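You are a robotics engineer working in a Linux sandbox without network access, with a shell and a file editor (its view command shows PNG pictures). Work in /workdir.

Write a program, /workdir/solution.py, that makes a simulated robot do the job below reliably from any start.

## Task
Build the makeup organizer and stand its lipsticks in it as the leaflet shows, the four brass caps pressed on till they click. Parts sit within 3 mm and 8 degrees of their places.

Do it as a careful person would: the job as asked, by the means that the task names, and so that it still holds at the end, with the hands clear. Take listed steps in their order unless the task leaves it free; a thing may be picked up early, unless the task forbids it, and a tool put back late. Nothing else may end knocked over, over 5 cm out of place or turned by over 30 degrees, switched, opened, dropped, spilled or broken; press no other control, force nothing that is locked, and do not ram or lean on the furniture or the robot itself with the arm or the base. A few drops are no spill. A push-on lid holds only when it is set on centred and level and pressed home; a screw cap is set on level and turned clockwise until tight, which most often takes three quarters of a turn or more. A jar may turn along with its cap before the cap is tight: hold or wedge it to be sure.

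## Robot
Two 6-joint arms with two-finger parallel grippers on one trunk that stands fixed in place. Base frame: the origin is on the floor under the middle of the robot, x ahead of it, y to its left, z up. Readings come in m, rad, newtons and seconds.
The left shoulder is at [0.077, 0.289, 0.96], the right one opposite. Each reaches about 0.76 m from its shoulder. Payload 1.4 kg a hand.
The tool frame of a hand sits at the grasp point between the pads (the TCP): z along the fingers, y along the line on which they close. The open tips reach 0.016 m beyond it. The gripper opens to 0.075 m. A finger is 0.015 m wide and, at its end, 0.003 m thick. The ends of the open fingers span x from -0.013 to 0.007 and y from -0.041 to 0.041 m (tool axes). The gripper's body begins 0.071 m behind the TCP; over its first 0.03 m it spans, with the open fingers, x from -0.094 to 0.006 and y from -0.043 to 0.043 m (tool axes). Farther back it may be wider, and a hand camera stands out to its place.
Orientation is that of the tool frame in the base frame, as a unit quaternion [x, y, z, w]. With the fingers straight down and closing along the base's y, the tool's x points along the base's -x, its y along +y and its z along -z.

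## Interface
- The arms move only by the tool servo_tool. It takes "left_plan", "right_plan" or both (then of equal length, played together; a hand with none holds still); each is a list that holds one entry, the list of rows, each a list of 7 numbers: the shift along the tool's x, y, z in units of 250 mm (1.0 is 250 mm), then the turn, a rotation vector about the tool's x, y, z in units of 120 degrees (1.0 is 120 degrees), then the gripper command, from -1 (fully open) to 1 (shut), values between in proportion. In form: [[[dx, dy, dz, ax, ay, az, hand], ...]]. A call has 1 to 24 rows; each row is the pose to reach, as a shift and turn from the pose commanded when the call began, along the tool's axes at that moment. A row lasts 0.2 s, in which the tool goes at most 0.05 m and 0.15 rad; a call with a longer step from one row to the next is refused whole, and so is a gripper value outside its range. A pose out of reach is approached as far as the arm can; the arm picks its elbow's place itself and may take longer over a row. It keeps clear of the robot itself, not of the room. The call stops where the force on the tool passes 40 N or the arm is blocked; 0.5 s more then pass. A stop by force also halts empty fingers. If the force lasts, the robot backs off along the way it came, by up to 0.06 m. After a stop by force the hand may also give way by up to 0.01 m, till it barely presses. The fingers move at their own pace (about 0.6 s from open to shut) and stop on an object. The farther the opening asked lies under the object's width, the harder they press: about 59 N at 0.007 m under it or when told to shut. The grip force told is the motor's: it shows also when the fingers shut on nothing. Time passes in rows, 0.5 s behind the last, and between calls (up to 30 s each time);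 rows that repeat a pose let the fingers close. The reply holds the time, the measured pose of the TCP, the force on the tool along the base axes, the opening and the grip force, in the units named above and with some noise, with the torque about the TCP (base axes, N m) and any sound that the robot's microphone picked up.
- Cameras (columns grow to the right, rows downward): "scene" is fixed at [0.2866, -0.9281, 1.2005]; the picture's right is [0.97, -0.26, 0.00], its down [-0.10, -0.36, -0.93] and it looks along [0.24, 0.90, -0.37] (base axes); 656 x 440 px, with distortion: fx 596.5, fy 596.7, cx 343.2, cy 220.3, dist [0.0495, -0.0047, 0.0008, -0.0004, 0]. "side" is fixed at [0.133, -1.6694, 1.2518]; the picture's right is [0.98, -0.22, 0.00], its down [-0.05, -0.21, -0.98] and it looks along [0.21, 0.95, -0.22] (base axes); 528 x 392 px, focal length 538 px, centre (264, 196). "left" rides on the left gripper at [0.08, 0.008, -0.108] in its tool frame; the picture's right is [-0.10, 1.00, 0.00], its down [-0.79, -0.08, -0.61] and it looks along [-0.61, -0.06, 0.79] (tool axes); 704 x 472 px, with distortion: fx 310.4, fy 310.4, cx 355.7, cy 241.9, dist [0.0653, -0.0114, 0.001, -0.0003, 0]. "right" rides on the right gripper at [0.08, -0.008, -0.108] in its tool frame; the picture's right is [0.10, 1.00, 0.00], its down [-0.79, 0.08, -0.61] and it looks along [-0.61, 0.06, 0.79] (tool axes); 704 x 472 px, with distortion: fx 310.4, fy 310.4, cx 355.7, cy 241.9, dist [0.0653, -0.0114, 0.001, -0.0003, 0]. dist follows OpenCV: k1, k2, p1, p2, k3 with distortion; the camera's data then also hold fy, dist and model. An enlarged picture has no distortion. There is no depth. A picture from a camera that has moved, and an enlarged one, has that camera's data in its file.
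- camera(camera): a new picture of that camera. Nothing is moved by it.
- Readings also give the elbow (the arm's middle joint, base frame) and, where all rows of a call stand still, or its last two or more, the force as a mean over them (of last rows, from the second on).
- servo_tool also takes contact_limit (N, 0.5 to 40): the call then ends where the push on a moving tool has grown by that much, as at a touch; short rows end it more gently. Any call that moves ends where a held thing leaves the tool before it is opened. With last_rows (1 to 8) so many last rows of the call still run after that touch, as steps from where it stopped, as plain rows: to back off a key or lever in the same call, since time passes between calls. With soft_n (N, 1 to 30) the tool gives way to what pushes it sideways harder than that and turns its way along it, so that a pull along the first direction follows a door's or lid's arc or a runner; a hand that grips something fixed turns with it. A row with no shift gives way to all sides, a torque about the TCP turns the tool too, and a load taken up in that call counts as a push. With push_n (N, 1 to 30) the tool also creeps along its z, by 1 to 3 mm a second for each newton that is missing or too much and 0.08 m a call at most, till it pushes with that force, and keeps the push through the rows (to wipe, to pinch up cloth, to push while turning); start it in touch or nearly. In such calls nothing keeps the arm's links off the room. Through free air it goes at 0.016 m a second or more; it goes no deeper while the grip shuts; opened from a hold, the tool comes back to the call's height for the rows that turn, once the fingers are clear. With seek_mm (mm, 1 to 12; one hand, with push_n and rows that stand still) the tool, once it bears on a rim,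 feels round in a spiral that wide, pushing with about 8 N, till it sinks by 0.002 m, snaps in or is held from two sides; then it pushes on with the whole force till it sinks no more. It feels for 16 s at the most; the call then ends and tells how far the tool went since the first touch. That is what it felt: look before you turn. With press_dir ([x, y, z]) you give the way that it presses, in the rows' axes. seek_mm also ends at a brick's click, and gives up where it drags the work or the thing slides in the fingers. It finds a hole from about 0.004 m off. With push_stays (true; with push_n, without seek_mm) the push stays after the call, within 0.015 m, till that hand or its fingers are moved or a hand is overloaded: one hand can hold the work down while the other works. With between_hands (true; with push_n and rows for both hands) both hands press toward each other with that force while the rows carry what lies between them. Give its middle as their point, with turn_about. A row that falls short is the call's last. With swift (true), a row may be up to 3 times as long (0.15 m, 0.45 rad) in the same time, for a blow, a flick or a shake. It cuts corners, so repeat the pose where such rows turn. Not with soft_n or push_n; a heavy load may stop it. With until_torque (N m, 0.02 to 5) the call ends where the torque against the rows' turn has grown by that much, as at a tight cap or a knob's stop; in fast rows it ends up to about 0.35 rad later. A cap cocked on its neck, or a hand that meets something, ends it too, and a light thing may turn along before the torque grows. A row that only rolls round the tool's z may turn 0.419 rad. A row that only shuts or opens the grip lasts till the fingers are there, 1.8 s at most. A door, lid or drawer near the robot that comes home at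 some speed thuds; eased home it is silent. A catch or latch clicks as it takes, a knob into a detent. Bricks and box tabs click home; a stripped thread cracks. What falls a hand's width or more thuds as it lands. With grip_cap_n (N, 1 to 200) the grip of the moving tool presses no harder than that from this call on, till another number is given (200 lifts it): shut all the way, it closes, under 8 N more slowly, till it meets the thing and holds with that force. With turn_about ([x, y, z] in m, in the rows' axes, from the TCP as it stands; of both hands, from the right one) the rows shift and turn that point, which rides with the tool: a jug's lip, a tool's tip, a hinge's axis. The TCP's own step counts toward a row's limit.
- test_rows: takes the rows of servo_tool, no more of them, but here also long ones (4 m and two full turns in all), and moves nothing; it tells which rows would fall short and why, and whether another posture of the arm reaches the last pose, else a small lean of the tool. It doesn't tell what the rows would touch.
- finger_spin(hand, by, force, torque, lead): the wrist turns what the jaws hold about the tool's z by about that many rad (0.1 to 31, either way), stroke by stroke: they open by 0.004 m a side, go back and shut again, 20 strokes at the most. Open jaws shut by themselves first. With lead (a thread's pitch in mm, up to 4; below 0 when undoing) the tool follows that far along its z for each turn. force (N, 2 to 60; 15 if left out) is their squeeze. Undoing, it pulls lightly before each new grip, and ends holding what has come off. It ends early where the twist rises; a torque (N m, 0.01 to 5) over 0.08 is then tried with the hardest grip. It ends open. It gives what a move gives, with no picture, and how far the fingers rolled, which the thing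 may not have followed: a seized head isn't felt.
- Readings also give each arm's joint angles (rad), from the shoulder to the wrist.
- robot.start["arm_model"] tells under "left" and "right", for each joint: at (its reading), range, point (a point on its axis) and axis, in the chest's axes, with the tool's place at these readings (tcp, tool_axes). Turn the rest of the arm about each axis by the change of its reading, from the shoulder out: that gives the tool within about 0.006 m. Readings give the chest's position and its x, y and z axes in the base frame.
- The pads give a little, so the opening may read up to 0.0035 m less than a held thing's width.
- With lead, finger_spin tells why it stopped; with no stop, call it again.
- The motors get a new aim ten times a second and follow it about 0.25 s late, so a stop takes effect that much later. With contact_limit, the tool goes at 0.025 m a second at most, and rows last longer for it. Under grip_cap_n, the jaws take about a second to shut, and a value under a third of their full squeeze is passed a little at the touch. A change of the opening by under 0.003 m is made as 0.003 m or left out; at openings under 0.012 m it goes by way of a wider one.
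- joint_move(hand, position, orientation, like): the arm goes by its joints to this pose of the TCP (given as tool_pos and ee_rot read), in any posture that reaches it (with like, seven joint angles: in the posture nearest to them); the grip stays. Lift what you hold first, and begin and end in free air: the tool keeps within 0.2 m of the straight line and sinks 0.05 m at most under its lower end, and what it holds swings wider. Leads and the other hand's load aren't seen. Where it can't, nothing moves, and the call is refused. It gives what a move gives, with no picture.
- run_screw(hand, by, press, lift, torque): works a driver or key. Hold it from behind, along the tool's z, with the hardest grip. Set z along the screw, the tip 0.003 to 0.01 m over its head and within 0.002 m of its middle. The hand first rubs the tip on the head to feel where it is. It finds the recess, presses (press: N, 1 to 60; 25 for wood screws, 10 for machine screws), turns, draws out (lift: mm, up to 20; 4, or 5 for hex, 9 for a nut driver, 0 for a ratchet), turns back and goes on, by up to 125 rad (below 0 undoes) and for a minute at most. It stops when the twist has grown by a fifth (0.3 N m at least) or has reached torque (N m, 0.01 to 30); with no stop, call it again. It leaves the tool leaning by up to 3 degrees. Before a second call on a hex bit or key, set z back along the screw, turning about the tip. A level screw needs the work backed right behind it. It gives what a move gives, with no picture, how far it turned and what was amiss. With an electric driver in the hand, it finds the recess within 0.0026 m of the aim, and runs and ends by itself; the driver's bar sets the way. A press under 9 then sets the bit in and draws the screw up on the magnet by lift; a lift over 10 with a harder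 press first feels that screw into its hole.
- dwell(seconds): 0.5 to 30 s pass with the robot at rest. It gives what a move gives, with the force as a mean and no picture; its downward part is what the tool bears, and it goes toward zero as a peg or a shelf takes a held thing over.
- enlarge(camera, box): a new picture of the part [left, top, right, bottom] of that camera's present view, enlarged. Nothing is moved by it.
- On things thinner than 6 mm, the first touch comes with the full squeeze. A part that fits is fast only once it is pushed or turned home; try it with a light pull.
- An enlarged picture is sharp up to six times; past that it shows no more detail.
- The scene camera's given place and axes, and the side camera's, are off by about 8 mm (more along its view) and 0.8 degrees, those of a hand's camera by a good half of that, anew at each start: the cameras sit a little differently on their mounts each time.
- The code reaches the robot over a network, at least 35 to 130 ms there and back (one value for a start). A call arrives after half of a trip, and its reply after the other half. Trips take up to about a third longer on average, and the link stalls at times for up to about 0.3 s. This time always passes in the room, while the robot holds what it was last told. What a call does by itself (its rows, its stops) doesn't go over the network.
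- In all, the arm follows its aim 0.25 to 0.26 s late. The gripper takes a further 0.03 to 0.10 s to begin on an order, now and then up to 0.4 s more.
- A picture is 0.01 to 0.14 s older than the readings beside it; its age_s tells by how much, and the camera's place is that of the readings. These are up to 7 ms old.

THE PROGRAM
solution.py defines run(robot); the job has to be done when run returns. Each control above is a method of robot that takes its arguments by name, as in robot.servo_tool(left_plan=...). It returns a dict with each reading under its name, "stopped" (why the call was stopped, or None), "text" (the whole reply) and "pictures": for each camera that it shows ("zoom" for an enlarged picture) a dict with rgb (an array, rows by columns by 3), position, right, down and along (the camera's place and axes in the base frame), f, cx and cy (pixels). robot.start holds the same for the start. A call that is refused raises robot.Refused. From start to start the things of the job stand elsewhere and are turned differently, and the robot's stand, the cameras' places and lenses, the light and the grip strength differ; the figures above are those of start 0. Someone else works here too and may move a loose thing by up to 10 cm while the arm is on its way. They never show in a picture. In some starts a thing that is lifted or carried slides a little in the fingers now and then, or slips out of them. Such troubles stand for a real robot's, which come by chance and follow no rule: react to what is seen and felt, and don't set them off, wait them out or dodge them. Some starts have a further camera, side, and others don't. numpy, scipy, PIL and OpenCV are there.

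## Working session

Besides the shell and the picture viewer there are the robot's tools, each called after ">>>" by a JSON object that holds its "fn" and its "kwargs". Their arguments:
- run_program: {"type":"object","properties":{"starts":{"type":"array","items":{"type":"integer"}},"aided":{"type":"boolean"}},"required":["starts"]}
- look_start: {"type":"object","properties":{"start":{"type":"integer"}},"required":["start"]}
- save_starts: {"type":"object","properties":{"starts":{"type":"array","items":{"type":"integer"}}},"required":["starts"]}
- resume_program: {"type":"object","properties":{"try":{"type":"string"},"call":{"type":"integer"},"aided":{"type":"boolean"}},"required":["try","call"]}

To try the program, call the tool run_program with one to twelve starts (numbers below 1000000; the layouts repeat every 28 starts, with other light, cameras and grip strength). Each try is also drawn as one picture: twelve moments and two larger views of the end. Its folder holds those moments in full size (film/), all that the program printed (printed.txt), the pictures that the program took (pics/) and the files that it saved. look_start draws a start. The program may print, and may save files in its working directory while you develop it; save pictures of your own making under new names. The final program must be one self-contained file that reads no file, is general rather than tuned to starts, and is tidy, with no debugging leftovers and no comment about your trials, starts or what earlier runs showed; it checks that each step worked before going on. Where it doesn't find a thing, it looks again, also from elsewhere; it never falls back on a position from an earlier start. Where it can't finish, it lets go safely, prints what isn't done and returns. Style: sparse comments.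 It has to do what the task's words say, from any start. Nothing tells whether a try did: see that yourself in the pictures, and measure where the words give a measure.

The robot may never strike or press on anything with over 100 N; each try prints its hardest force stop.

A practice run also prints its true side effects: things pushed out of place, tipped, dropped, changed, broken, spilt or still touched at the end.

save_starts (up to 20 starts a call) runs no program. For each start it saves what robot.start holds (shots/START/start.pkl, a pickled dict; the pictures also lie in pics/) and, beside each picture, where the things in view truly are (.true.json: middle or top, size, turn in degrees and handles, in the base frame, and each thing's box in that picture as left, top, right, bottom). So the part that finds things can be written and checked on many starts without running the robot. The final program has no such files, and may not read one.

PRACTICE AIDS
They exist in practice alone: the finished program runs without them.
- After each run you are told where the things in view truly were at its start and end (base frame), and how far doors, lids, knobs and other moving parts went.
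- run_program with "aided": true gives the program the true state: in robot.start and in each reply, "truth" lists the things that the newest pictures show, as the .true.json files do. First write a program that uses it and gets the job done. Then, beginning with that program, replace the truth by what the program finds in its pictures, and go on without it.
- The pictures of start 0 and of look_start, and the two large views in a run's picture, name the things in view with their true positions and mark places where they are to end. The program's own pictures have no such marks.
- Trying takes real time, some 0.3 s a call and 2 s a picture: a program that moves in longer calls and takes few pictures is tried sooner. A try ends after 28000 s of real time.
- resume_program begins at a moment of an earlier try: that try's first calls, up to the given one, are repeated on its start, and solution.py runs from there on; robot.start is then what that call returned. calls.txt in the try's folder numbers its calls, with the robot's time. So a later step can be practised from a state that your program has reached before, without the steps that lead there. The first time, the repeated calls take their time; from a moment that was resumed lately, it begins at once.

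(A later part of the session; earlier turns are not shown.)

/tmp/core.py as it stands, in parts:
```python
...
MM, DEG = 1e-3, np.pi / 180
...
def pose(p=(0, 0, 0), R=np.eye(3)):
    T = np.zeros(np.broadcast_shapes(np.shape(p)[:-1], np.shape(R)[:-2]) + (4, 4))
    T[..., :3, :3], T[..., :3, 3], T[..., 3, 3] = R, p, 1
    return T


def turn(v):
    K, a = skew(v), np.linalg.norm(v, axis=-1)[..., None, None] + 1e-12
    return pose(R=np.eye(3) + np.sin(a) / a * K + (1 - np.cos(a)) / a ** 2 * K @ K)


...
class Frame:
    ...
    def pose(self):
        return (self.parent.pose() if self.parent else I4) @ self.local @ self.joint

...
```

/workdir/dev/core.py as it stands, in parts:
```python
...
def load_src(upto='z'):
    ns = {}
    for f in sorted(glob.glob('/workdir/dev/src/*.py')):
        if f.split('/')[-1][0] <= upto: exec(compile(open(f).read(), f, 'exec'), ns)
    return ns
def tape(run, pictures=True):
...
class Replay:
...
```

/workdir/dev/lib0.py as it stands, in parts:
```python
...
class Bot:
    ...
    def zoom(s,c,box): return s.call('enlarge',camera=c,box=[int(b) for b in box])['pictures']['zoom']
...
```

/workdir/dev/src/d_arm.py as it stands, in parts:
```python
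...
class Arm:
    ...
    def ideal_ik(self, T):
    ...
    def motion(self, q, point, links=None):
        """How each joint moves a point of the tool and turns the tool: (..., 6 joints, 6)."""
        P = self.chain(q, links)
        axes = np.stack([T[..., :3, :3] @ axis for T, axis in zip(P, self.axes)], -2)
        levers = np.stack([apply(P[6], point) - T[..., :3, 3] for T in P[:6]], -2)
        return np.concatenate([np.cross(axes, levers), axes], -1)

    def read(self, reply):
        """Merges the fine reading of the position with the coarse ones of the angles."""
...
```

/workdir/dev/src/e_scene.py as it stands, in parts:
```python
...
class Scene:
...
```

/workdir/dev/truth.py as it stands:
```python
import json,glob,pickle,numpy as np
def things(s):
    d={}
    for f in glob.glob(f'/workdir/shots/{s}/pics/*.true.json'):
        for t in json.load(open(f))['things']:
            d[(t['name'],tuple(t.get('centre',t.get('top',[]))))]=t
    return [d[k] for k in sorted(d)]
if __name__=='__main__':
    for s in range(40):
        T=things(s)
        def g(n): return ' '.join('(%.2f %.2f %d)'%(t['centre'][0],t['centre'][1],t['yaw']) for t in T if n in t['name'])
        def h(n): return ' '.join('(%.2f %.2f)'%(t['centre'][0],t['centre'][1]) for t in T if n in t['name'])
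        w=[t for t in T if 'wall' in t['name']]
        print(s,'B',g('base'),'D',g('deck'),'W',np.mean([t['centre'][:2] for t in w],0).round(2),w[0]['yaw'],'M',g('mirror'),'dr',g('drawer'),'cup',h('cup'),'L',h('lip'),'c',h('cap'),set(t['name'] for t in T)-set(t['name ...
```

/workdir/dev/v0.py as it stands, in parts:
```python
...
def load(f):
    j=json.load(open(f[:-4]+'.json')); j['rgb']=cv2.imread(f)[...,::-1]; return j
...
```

View /workdir/start0/pics/000_scene.png

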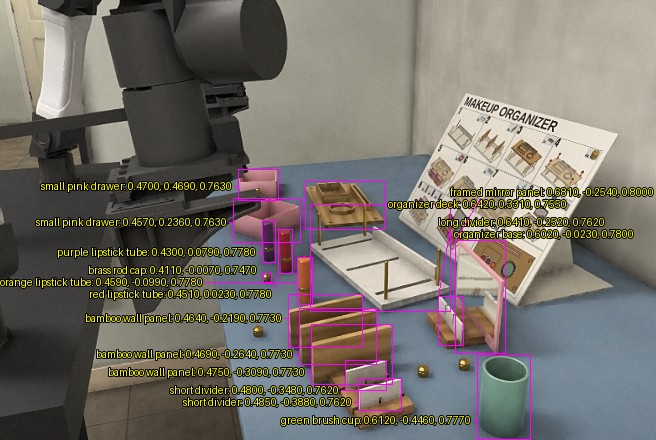

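View /tmp/m1.png

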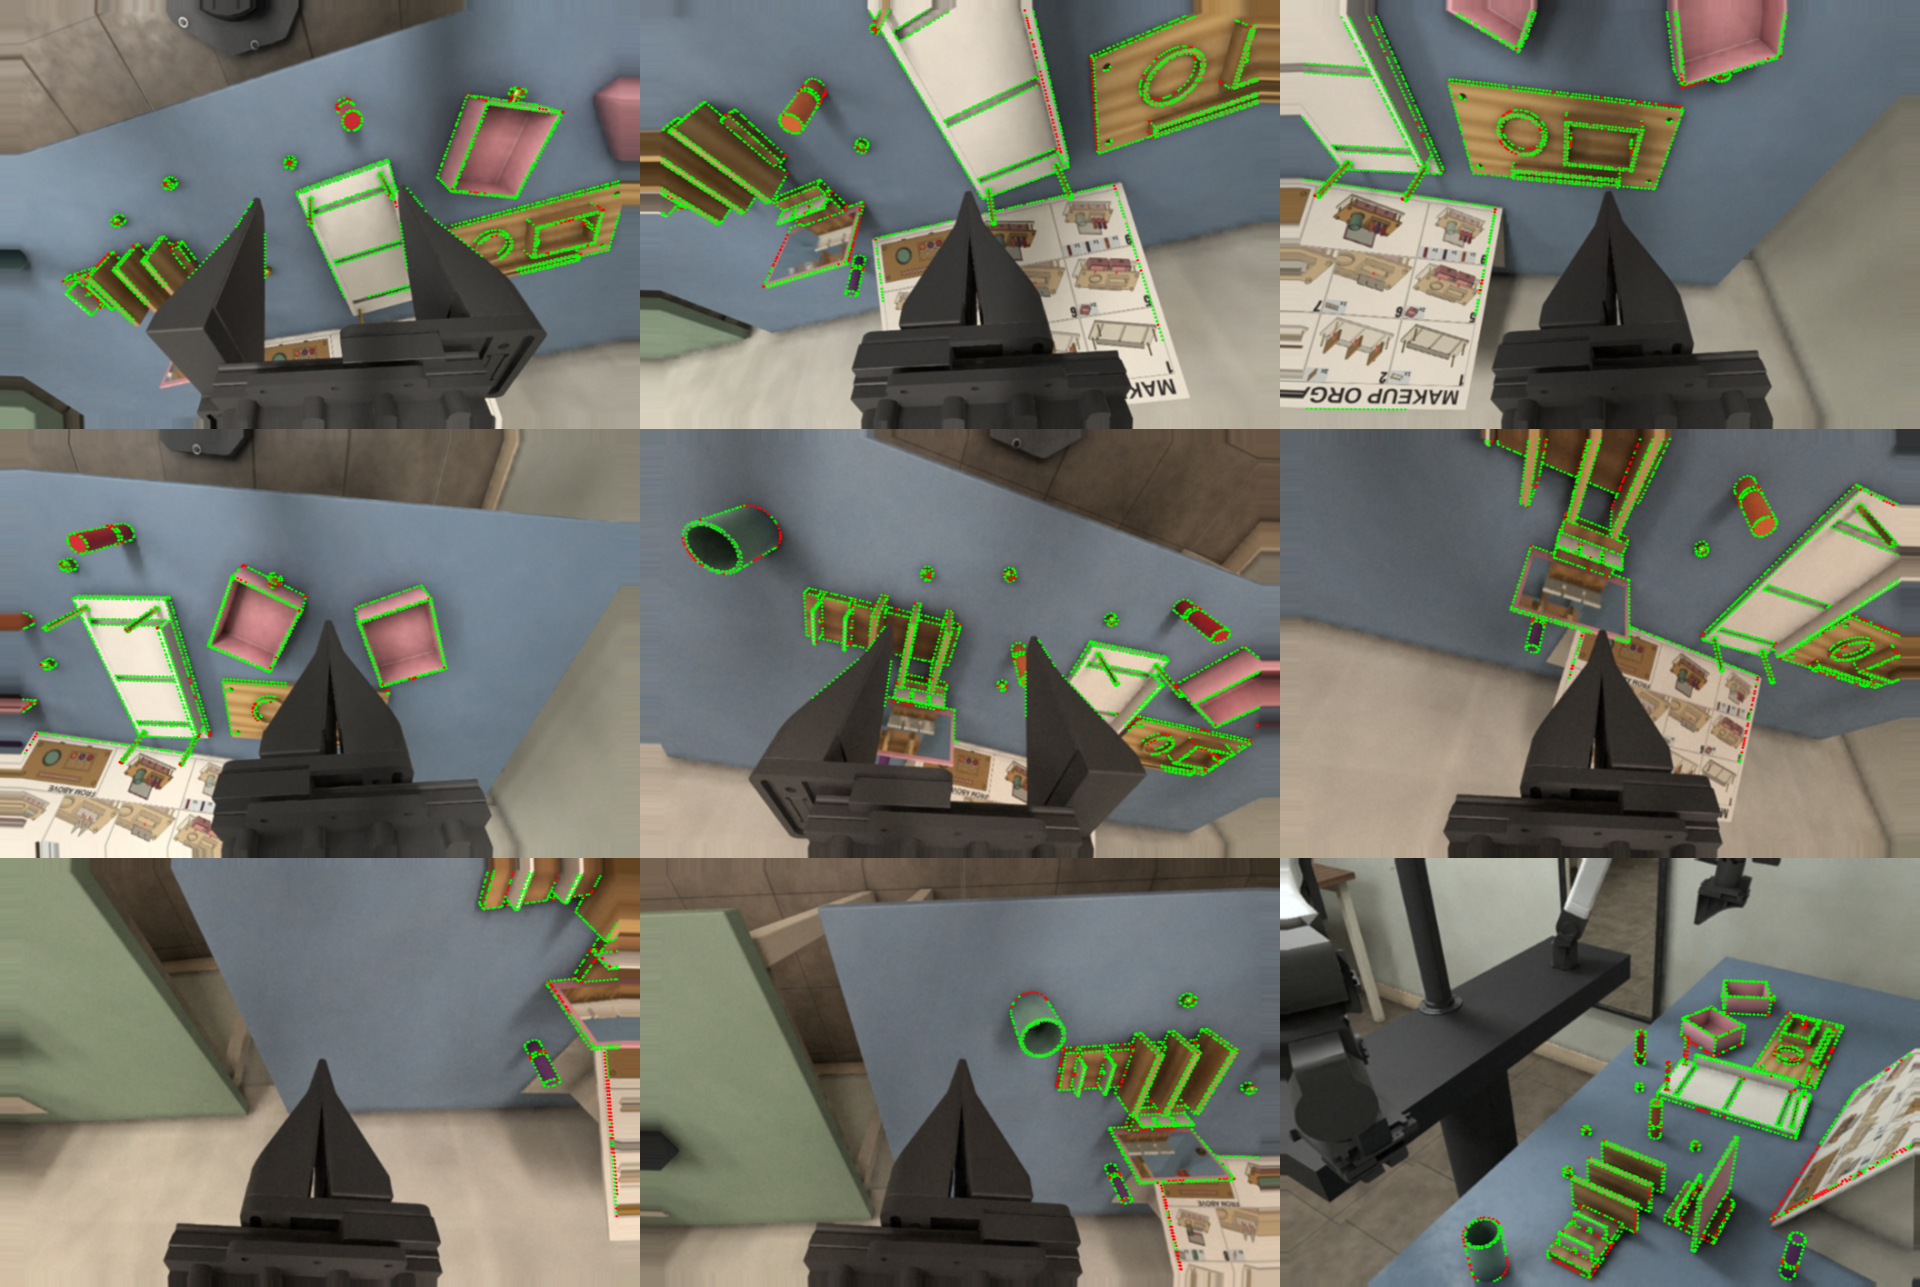

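View /tmp/leaf.png

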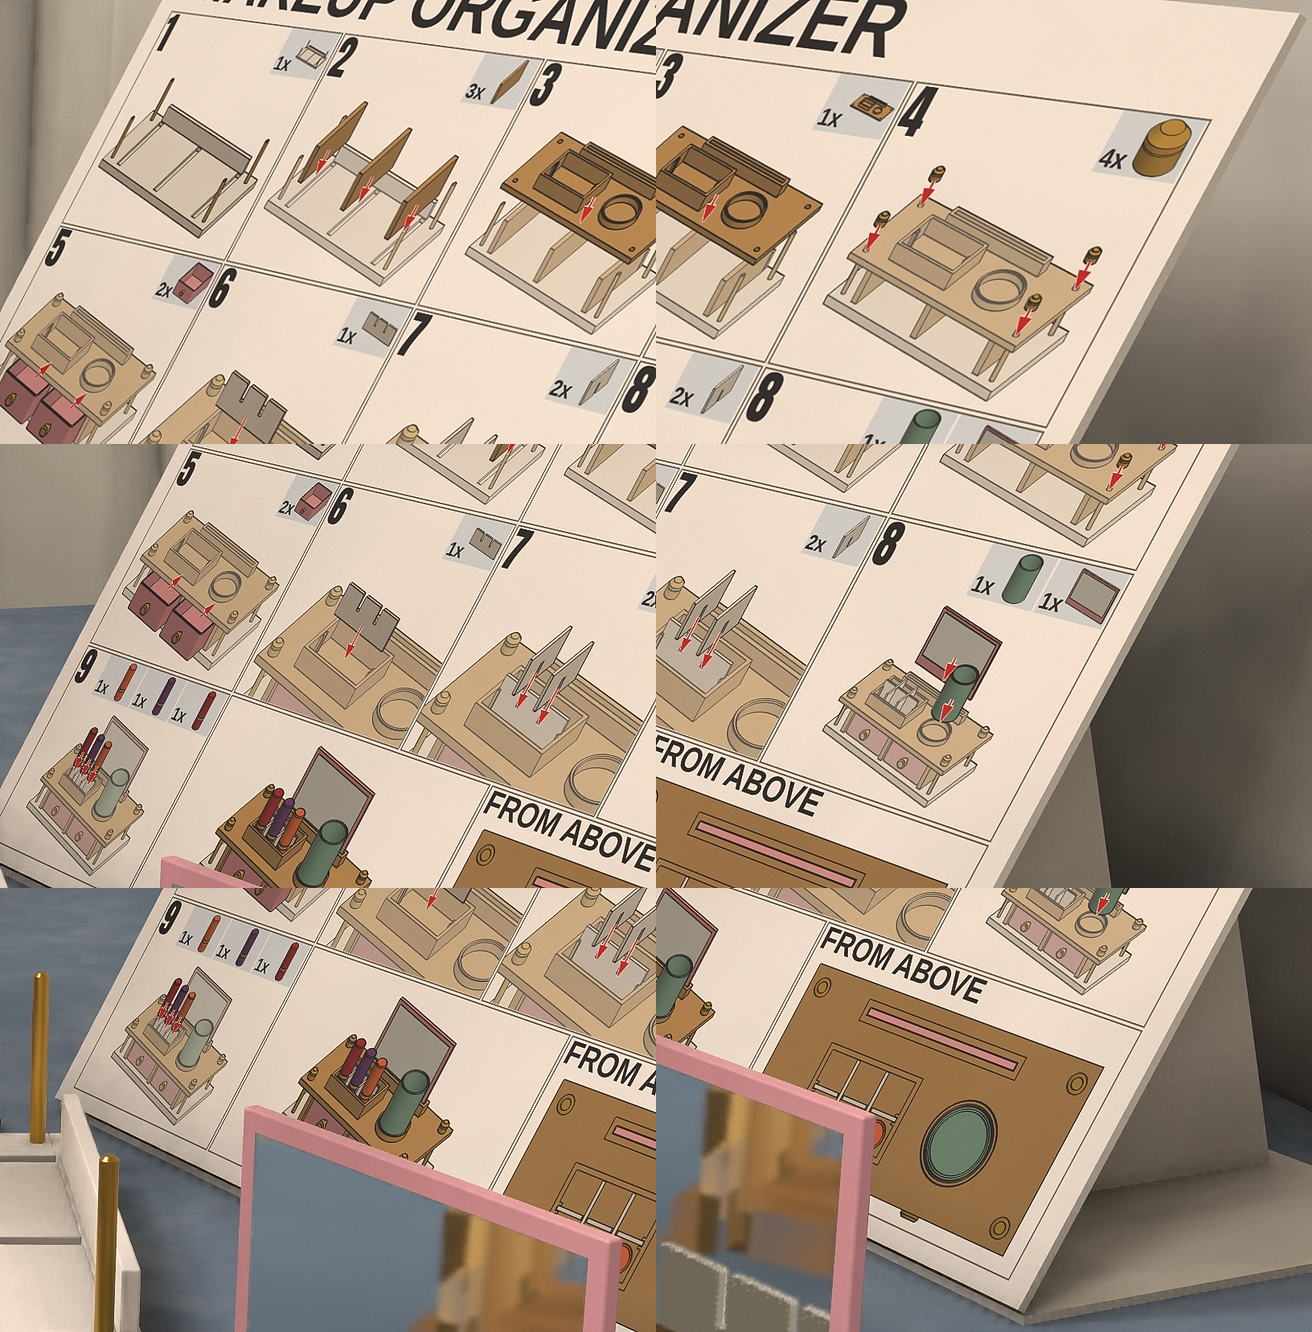

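```bash
cd /workdir; python dev/truth.py | head -28
```

```text
0 B (0.60 -0.02 -78) D (0.64 0.33 -94) W [ 0.47 -0.26] -83.0 M (0.68 -0.25 -93) dr (0.46 0.24 124) (0.47 0.47 -10) cup (0.61 -0.45) L (0.46 -0.10) (0.43 0.08) (0.45 0.02) c (0.41 -0.01)  {0.74}
1 B (0.55 0.17 4) D (0.61 0.42 -89) W [ 0.49 -0.17] -88.0 M (0.64 -0.13 -89) dr (0.42 0.35 -112) (0.44 0.55 116) cup (0.40 -0.37) L (0.47 -0.00) (0.76 -0.16) (0.33 0.18) c (0.55 0.00)  {0.74}
2 B (0.54 0.07 177) D (0.64 0.34 -87) W [ 0.52 -0.09] -91.0 M (0.68 -0.17 -117) dr (0.43 0.41 -57) (0.53 0.59 87) cup (0.51 -0.35) L (0.43 -0.05) (0.37 -0.10) (0.53 0.30) c (0.53 0.19)  {0.74}
3 B (0.61 0.07 91) D (0.66 0.45 -111) W [ 0.53 -0.18] -93.0 M (0.69 -0.21 -96) dr (0.41 0.50 114) (0.43 0.34 -72) cup (0.55 -0.42) L (0.38 0.07) (0.50 -0.08) (0.42 0.01) c (0.43 0.20)  {0.74}
4 B (0.57 -0.04 -179) D (0.65 0.33 -87) W [ 0.47 -0.32] -98.0 M (0.69 -0.29 -85) dr (0.47 0.42 69) (0.48 0.22 -107) cup (0.76 -0.46) L (0.57 0.09) (0.38 -0.41) (0.50 -0.18) c (0.56 -0.23)  {0.74}
5 B (0.60 0.14 -75) D (0.71 0.55 -176) W [ 0.53 -0.14] -80.0 M (0.71 -0.10 -99) dr (0.43 0.54 -134) (0.46 0.40 -99) cup (0.68 -0.26) L (0.47 0.17) (0.47 0.10) (0.40 0.02) c (0.39 -0.23)  {0.74}
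6 B (0.64 -0.08 -94) D (0.64 0.31 74) W [ 0.5  -0.31] -72.0 M (0.76 -0.42 -107) dr (0.45 0.25 26) (0.47 -0.02 -116) cup (0.72 -0.54) L (0.75 -0.16) (0.43 -0.15) (0.51 -0.19) c (0.50 -0.52)  {0.74}
7 B (0.56 0.16 -99) D (0.60 0.50 -75) W [ 0.47 -0.1 ] -86.0 M (0.64 -0.11 -94) dr (0.40 0.54 121) (0.42 0.39 4) cup (0.33 -0.04) L (0.43 0.12) (0.31 0.14) (0.38 0.05) c (0.67 -0.03)  {0.74}
8 B (0.56 -0.05 119) D (0.61 0.26 -91) W [ 0.47 -0.29] -77.0 M (0.63 -0.29 -90) dr (0.40 0.36 15) (0.41 0.21 -112) cup (0.41 -0.50) L (0.38 0.06) (0.38 -0.03) (0.40 -0.11) c (0.37 -0.28)  {0.74}
9 B (0.58 0.03 99) D (0.63 0.36 98) W [ 0.53 -0.25] -99.0 M (0.68 -0.21 -81) dr (0.42 0.25 -93) (0.43 0.41 -82) cup (0.79 -0.25) L (0.40 0.06) (0.40 0.11) (0.40 -0.12) c (0.41 -0.20)  {0.74}
10 B (0.61 -0.04 -102) D (0.62 0.26 -90) W [ 0.48 -0.29] -101.0 M (0.67 -0.32 -72) dr (0.46 0.45 -115) (0.46 0.23 101) cup (0.57 -0.60) L (0.37 -0.02) (0.38 -0.28) (0.47 -0.11) c (0.37 -0.17)  {0.74}
11 B (0.51 0.25 -83) D (0.52 0.56 -89) W [ 0.39 -0.01] -124.0 M (0.55 -0.03 -91) dr (0.33 0.72 154) (0.35 0.46 -76) cup (0.52 -0.19) L (0.27 0.33) (0.36 0.25) (0.31 0.24) c (0.65 0.02)  {0.74}
12 B (0.66 0.11 -95) D (0.79 0.36 -12) W [ 0.5 -0.1] -93.0 M (0.64 -0.15 -101) dr (0.54 0.33 -98) (0.56 0.55 -2) cup (0.73 -0.29) L (0.46 0.02) (0.77 0.03) (0.43 0.13) c (0.49 0.11)  {0.74}
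13 B (0.56 0.01 80) D (0.57 0.36 -100) W [ 0.43 -0.31] -79.0 M (0.66 -0.29 -93) dr (0.29 0.09 -100) (0.30 0.36 -175) cup (0.32 -0.38) L (0.34 -0.05) (0.44 0.12) (0.53 -0.21) c (0.25 -0.02)  {0.74}
14 B (0.50 -0.07 -7) D (0.67 0.41 -38) W [ 0.44 -0.29] -97.0 M (0.60 -0.24 -101) dr (0.42 0.23 -73) (0.42 0.41 13) cup (0.69 -0.34) L (0.39 0.06) (0.32 0.16) (0.62 0.10) c (0.54 -0.36)  {0.74}
15 B (0.60 -0.05 -84) D (0.62 0.29 -95) W [ 0.47 -0.31] -101.0 M (0.65 -0.32 -79) dr (0.42 0.40 -130) (0.42 0.16 -85) cup (0.75 -0.36) L (0.47 -0.05) (0.59 -0.44) (0.45 0.02) c (0.71 -0.20)  {0.74}
16 B (0.58 0.00 -87) D (0.74 0.40 -98) W [ 0.53 -0.26] -87.0 M (0.70 -0.32 -129) dr (0.44 0.23 174) (0.46 0.41 -62) cup (0.39 -0.29) L (0.35 0.27) (0.71 -0.02) (0.48 0.02) c (0.43 -0.07)  {0.74}
17 B (0.56 -0.07 -86) D (0.67 0.39 -85) W [ 0.46 -0.32] -82.0 M (0.67 -0.29 -78) dr (0.40 0.06 4) (0.46 0.28 -91) cup (0.71 -0.43) L (0.43 -0.04) (0.37 -0.37) (0.49 0.18) c (0.66 -0.16)  {0.74}
18 B (0.46 0.00 -95) D (0.63 0.31 174) W [ 0.49 -0.24] -105.0 M (0.62 -0.33 -83) dr (0.38 0.25 -76) (0.41 0.46 85) cup (0.62 -0.47) L (0.31 -0.00) (0.56 -0.10) (0.52 0.20) c (0.41 -0.44)  {0.74}
19 B (0.58 -0.07 -7) D (0.64 0.20 87) W [ 0.54 -0.24] -85.0 M (0.69 -0.26 -68) dr (0.45 0.44 -160) (0.46 0.27 -73) cup (0.38 -0.30) L (0.41 0.00) (0.44 -0.42) (0.44 0.06) c (0.47 -0.37)  {0.74}
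20 B (0.63 -0.04 -99) D (0.65 0.32 112) W [ 0.54 -0.35] -95.0 M (0.79 -0.27 -92) dr (0.42 0.35 104) (0.42 0.15 -84) cup (0.42 -0.29) L (0.45 -0.10) (0.47 -0.04) (0.52 0.11) c (0.51 -0.20)  {0.74}
21 B (0.56 -0.11 95) D (0.57 0.22 -90) W [ 0.47 -0.34] -97.0 M (0.72 -0.31 -78) dr (0.38 0.13 -103) (0.40 0.27 -89) cup (0.67 -0.54) L (0.42 -0.22) (0.33 -0.45) (0.41 -0.09) c (0.31 -0.55)  {0.74}
22 B (0.61 0.03 -87) D (0.73 0.40 -124) W [ 0.52 -0.2 ] -90.0 M (0.70 -0.21 -70) dr (0.40 0.29 -129) (0.50 0.46 47) cup (0.44 -0.36) L (0.64 0.20) (0.37 -0.09) (0.49 0.12) c (0.48 0.04)  {0.74}
23 B (0.60 0.10 2) D (0.61 0.34 -90) W [ 0.51 -0.17] -69.0 M (0.70 -0.16 -68) dr (0.46 0.46 -159) (0.46 0.26 -176) cup (0.46 -0.42) L (0.40 -0.08) (0.37 0.08) (0.78 0.32) c (0.38 0.02)  {0.74}
24 B (0.60 0.02 -175) D (0.63 0.35 -86) W [ 0.54 -0.25] -86.0 M (0.75 -0.20 -101) dr (0.44 0.29 -93) (0.47 0.46 15) cup (0.62 -0.12) L (0.42 0.14) (0.38 -0.29) (0.39 -0.05) c (0.48 0.16)  {0.74}
25 B (0.57 0.03 -87) D (0.74 0.43 155) W [ 0.52 -0.2 ] -90.0 M (0.73 -0.13 -92) dr (0.42 0.30 -72) (0.48 0.50 -167) cup (0.65 -0.45) L (0.44 0.10) (0.38 -0.27) (0.43 -0.06) c (0.40 0.21)  {0.74}
26 B (0.54 0.02 -93) D (0.57 0.35 -90) W [ 0.49 -0.2 ] -84.0 M (0.66 -0.27 -102) dr (0.37 0.34 164) (0.38 0.09 28) cup (0.44 -0.43) L (0.46 0.32) (0.44 0.20) (0.43 0.24) c (0.34 -0.37)  {0.74}
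27 B (0.54 -0.09 -80) D (0.65 0.32 -98) W [ 0.47 -0.33] -99.0 M (0.63 -0.35 -119) dr (0.38 0.20 -69) (0.47 0.36 -44) cup (0.34 -0.41) L (0.38 -0.12) (0.38 -0.01) (0.38 0.05) c (0.37 -0.28)  {0.74}
```

```bash
cd /workdir; cat > /tmp/k.py <<'E'
import sys; sys.path.insert(0,'/workdir/dev')
from core import *
ns=load_src(); globals().update(ns); ns['log']=lambda *a:None
X=[];Y=[]
for s in (1,4,6,7,11,12,20,21):
    R=Replay(f'009_start{s}'); S=Scene(R); cmd={}
    for n,kw,r in R.tape[1:]:
        if n=='joint_move': cmd[kw['hand']]=pose(kw['position'],Rotation.from_quat(kw['orientation']).as_matrix())
        if n=='servo_tool':
            for a in S.arms:
                if a.name+'_plan' in kw:
                    row=np.array(kw[a.name+'_plan'][0][-1]); cmd[a.name]=cmd[a.name]@pose(row[:3]*.25)@turn(row[3:6]*120*DEG)
                    a.read(r); qc=a.ideal_ik(cmd[a.name])[0]
                    J=a.motion(a.reading,np.zeros(3),a.nominal)
                    tau=J@np.r_[r[a.name+'_force'],r[a.name+'_moment']]
                    X.append(qc-a.reading);Y.append(tau)
                    if s==1 and len(X)<14: print((qc-a.reading)*1e3,tau,r[a.name+'_force'])
X=np.array(X);Y=np.array(Y)
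for j in range(6):
    p=np.polyfit(X[:,j],Y[:,j],1); print(j,p,np.std(Y[:,j]-np.polyval(p,X[:,j])),np.std(Y[:,j]))
print(r['text']); print(r.keys())
E
python /tmp/k.py; python dev/truth.py | sed -n '1,3p;29,31p' | cut -c1-200
```

```text
[ 5.45 11.23 -9.5   7.46 -4.44  0.97] [ 0.06  0.67  1.63  0.97  0.11 -0.12] [-4.1, 2.4, -2.8]
[ -3.31   8.6  -24.73   4.42   6.46  -6.99] [-0.06  0.93  1.35  1.06 -0.03  0.07] [-3.7, 1.3, -2.1]
[ -5.06 -15.88   0.48   0.37  -9.18  -0.52] [ 0.21 -0.76 -1.86 -1.81 -0.05  0.03] [7.1, 2.0, 2.2]
[ -3.06 -13.07   6.06   0.2    6.27  -2.89] [ 0.45 -0.43 -1.64 -1.21 -0.17 -0.01] [5.4, 1.5, 1.9]
[ 4.94  8.83 -9.01  6.99 -0.64  6.18] [-0.33  0.73  1.59  0.87  0.26 -0.15] [-3.3, -3.3, -3.0]
[ -6.2   10.37  -7.    -8.64   6.04 -11.11] [ 0.11  1.24  2.18  1.88 -0.12  0.04] [-7.0, -2.2, -3.1]
[-5.57  1.   -0.93  3.58 -6.86 -6.74] [ 0.07 -0.03 -0.8  -0.97  0.01  0.07] [4.0, -1.1, 0.3]
[ -8.66 -13.43   8.34   5.17   4.98  -7.2 ] [ 0.47 -0.16 -1.36 -1.25 -0.28  0.08] [5.1, -1.0, 0.6]
[  3.87  21.1  -22.21  -4.27   8.4    4.5 ] [-0.07  1.41  2.19  1.7  -0.05 -0.27] [-5.2, -3.5, -2.4]
[ 4.33 15.96  3.58 -5.29  4.94 -3.26] [-0.56 -0.57 -0.1   0.2   0.2   0.01] [-0.6, -1.4, 1.2]
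[  2.72 -12.74   2.62  -1.13 -10.68   3.64] [-0.58  0.21 -0.18 -0.3   0.18 -0.05] [2.0, -0.1, -0.5]
[ -3.9  -12.41  -5.54   3.61   3.28  -4.68] [ 0.36 -0.33 -0.91 -0.81 -0.17  0.15] [2.5, 2.3, 0.4]
[  3.08 -13.56   9.24  -8.45  -7.42   6.9 ] [ 0.46 -1.04 -2.04 -1.59 -0.09  0.12] [5.3, 4.2, 1.7]
0 [-50.28   0.03] 0.30718383826025597 0.3758231546015544
1 [7.46 0.06] 0.7858156011426465 0.7921146691077084
2 [-88.36   0.06] 1.1370802147089147 1.4873150195368414
3 [16.2   0.14] 1.134372487094239 1.1411658636194302
4 [-2.19 -0.04] 0.1371547519512502 0.1379825132190539
5 [-9.21  0.01] 0.09388626366600095 0.10989926301446502
time_s: 84.6
left_tool_pos: [0.3289, 0.4624, 0.9823]
left_ee_rot: [-0.089, 0.996, 0.004, 0.001]
left_force: [1.5, 1.4, 0.7]
left_mean force: [2.01, 0.65, 0.5]
left_moment: [-0.03, -0.03, 0.04]
left_finger_gap: 0.0
left_grasp_force: 39.4
left_joint angles: [-0.497, 0.318, 0.0, 1.447, 1.372, 1.576, -0.319]
left_elbow: [0.15, 0.349, 1.2111]
right_tool_pos: [0.4713, -0.1794, 0.9258]
right_ee_rot: [0.017, 0.976, -0.003, 0.217]
right_force: [-4.6, -0.7, -0.9]
right_mean force: [-5.17, -1.17, -1.07]
right_moment: [-0.06, 0.03, 0.01]
right_finger_gap: 0.0
right_grasp_force: 43.6
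right_joint angles: [0.309, 0.391, 0.0, 1.585, 0.749, 1.712, 0.314]
right_elbow: [0.1748, -0.2632, 1.2042]
chest position: [0.0001, 0.0001, 0.9599]
chest axes: [[1.0, 0.0, 0.0], [0.0, 1.0, 0.0], [0.0, 0.0, 1.0]]
dict_keys(['stopped', 'text', 'time_s', 'left_tool_pos', 'left_ee_rot', 'left_force', 'left_mean force', 'left_moment', 'left_finger_gap', 'left_grasp_force', 'left_joint angles', 'left_elbow', 'right_tool_pos', 'right_ee_rot', 'right_force', 'right_mean force', 'right_moment', 'right_finger_gap', 'right_grasp_force', 'right_joint angles', 'right_elbow', 'chest position', 'chest axes', 'pictures'])
0 B (0.60 -0.02 -78) D (0.64 0.33 -94) W [ 0.47 -0.26] -83.0 M (0.68 -0.25 -93) dr (0.46 0.24 124) (0.47 0.47 -10) cup (0.61 -0.45) L (0.46 -0.10) (0.43 0.08) (0.45 0.02) c (0.41 -0.01)  {0.74}
1 B (0.55 0.17 4) D (0.61 0.42 -89) W [ 0.49 -0.17] -88.0 M (0.64 -0.13 -89) dr (0.42 0.35 -112) (0.44 0.55 116) cup (0.40 -0.37) L (0.47 -0.00) (0.76 -0.16) (0.33 0.18) c (0.55 0.00)  {0.74}
2 B (0.54 0.07 177) D (0.64 0.34 -87) W [ 0.52 -0.09] -91.0 M (0.68 -0.17 -117) dr (0.43 0.41 -57) (0.53 0.59 87) cup (0.51 -0.35) L (0.43 -0.05) (0.37 -0.10) (0.53 0.30) c (0.53 0.19)  {0.74}
28 B (0.60 -0.02 -78) D (0.64 0.33 -94) W [ 0.47 -0.26] -83.0 M (0.68 -0.25 -93) dr (0.46 0.24 124) (0.47 0.47 -10) cup (0.61 -0.45) L (0.46 -0.10) (0.43 0.08) (0.45 0.02) c (0.41 -0.01)  {0.74}
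29 B (0.55 0.17 4) D (0.61 0.42 -89) W [ 0.49 -0.17] -88.0 M (0.64 -0.13 -89) dr (0.42 0.35 -112) (0.44 0.55 116) cup (0.40 -0.37) L (0.47 -0.00) (0.76 -0.16) (0.33 0.18) c (0.55 0.00)  {0.74}
30 B (0.54 0.07 177) D (0.64 0.34 -87) W [ 0.52 -0.09] -91.0 M (0.68 -0.17 -117) dr (0.43 0.41 -57) (0.53 0.59 87) cup (0.51 -0.35) L (0.43 -0.05) (0.37 -0.10) (0.53 0.30) c (0.53 0.19)  {0.74}
```

```bash
cd /workdir; ls runs/008_start10 runs/008_start10/pics | head -60; for f in $(ls runs/008_start10/pics/*zoom*.json | head -3); do cat $f; echo; done; grep -h enlarge runs/008_start10/calls.txt | head -4; cat runs/008_start10/pics/000_scene.json;  cat runs/008_start10/pics/000_right.json
```

```text
runs/008_start10:
calls.txt
film
film.png
log.pkl
pics
printed.txt
solution.py

runs/008_start10/pics:
000_left.json
000_left.png
000_right.json
000_right.png
000_scene.json
000_scene.png
000_side.json
000_side.png
002_scene.json
002_scene.png
003_zoom.json
003_zoom.png
005_left.json
005_left.png
007_left.json
007_left.png
008_scene.json
008_scene.png
009_zoom.json
009_zoom.png
011_left.json
011_left.png
012_zoom.json
012_zoom.png
017_scene.json
017_scene.png
019_scene.json
019_scene.png
025_right.json
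025_right.png
027_right.json
027_right.png
029_scene.json
029_scene.png
031_scene.json
031_scene.png
033_scene.json
033_scene.png
035_scene.json
035_scene.png
{"position": [0.3362, -1.0685, 1.088], "right": [0.9877, -0.1564, 0.0], "down": [-0.0416, -0.2625, -0.964], "along": [0.1508, 0.9522, -0.2658], "f": 1762.4, "cx": 461.4, "cy": 661.9, "age_s": 0.111}
{"position": [0.3362, -1.0685, 1.088], "right": [0.9877, -0.1564, 0.0], "down": [-0.0416, -0.2625, -0.964], "along": [0.1508, 0.9522, -0.2658], "f": 1762.4, "cx": 461.4, "cy": 661.9, "age_s": 0.135}
{"position": [0.3362, -1.0685, 1.088], "right": [0.9877, -0.1564, 0.0], "down": [-0.0416, -0.2625, -0.964], "along": [0.1508, 0.9522, -0.2658], "f": 1762.4, "cx": 461.4, "cy": 661.9, "age_s": 0.112}
2 0.8 s enlarge
7 2.5 s enlarge
10 4.6 s enlarge
{"position": [0.3362, -1.0685, 1.088], "right": [0.9877, -0.1564, 0.0], "down": [-0.0416, -0.2625, -0.964], "along": [0.1508, 0.9522, -0.2658], "f": 586.3, "cx": 343.2, "cy": 220.3, "fy": 586.5, "dist": [0.0495, -0.0047, 0.0008, -0.0004, 0], "model": "radial", "age_s": 0.119}{"position": [0.2341, -0.2474, 1.1043], "right": [-0.0986, 0.9951, 0.0094], "down": [0.7853, 0.0721, 0.6149], "along": [0.6112, 0.068, -0.7885], "f": 310.4, "cx": 355.7, "cy": 241.9, "fy": 310.4, "dist": [0.0653, -0.0114, 0.001, -0.0003, 0], "model": "radial", "age_s": 0.124}
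```

```bash
cd /workdir; grep -n -i "enlarge" runs/00[3-8]*/solution.py | head -8; python -c "
import cv2,glob,json
for f in sorted(glob.glob('runs/00[3-8]*/pics/*zoom.png'))[::9][:14]:
    j=json.load(open(f[:-4]+'.json')); print(f,cv2.imread(f).shape,j['f'],j['cx'],j['cy'])
"; sed -n 1,60p runs/008_start10/solution.py | grep -n -i -A6 "def zoom" 
```

```text
runs/003_start10/solution.py:4:        r=robot.enlarge(camera=cam,box=box)
runs/004_start0/solution.py:44:    r=call('enlarge',camera='right',box=[200,100,500,300]);print(r['text'])
runs/005_start0/solution.py:53:    def zoom(s,c,box): return s.call('enlarge',camera=c,box=[int(b) for b in box])['pictures']['zoom']
runs/005_start28/solution.py:53:    def zoom(s,c,box): return s.call('enlarge',camera=c,box=[int(b) for b in box])['pictures']['zoom']
runs/006_start0/solution.py:53:    def zoom(s,c,box): return s.call('enlarge',camera=c,box=[int(b) for b in box])['pictures']['zoom']
runs/007_start0/solution.py:53:    def zoom(s,c,box): return s.call('enlarge',camera=c,box=[int(b) for b in box])['pictures']['zoom']
runs/007_start15/solution.py:53:    def zoom(s,c,box): return s.call('enlarge',camera=c,box=[int(b) for b in box])['pictures']['zoom']
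runs/007_start3/solution.py:53:    def zoom(s,c,box): return s.call('enlarge',camera=c,box=[int(b) for b in box])['pictures']['zoom']
runs/003_start10/pics/001_zoom.png (444, 656, 3) 1242.7 -61.4 285.8
runs/004_start0/pics/019_zoom.png (474, 704, 3) 739.4 364.8 334.8
runs/005_start0/pics/035_zoom.png (474, 704, 3) 667.9 384.0 285.1
runs/005_start28/pics/015_zoom.png (474, 704, 3) 1281.8 159.5 550.8
runs/005_start28/pics/050_zoom.png (474, 704, 3) 2236.2 414.2 840.7
runs/006_start0/pics/024_zoom.png (474, 704, 3) 523.8 355.9 347.3
runs/008_start15/pics/012_zoom.png (444, 656, 3) 1499.5 429.9 584.7
53:    def zoom(s,c,box): return s.call('enlarge',camera=c,box=[int(b) for b in box])['pictures']['zoom']
54:    def zoomat(s,c,pic,P,rad):
55-        u=proj(pic,P)[0]; r=pic['f']*rad/((np.array(P)-pic['position'])@pic['along']); H,W=pic['rgb'].shape[:2]
56-        r=min(r,H/2); u=np.clip(u,[r*1.49,r],[W-r*1.49,H-r])
57-        return s.zoom(c,[u[0]-r*1.49,u[1]-r,u[0]+r*1.49,u[1]+r])
58-    def view(s,h,P,yaw,tilt,dist,up=15,side=0):
59-        R=tool(yaw,tilt,side); a=np.radians(37.6-up)
60-        d=R@[-np.sin(a),0,np.cos(a)]
```

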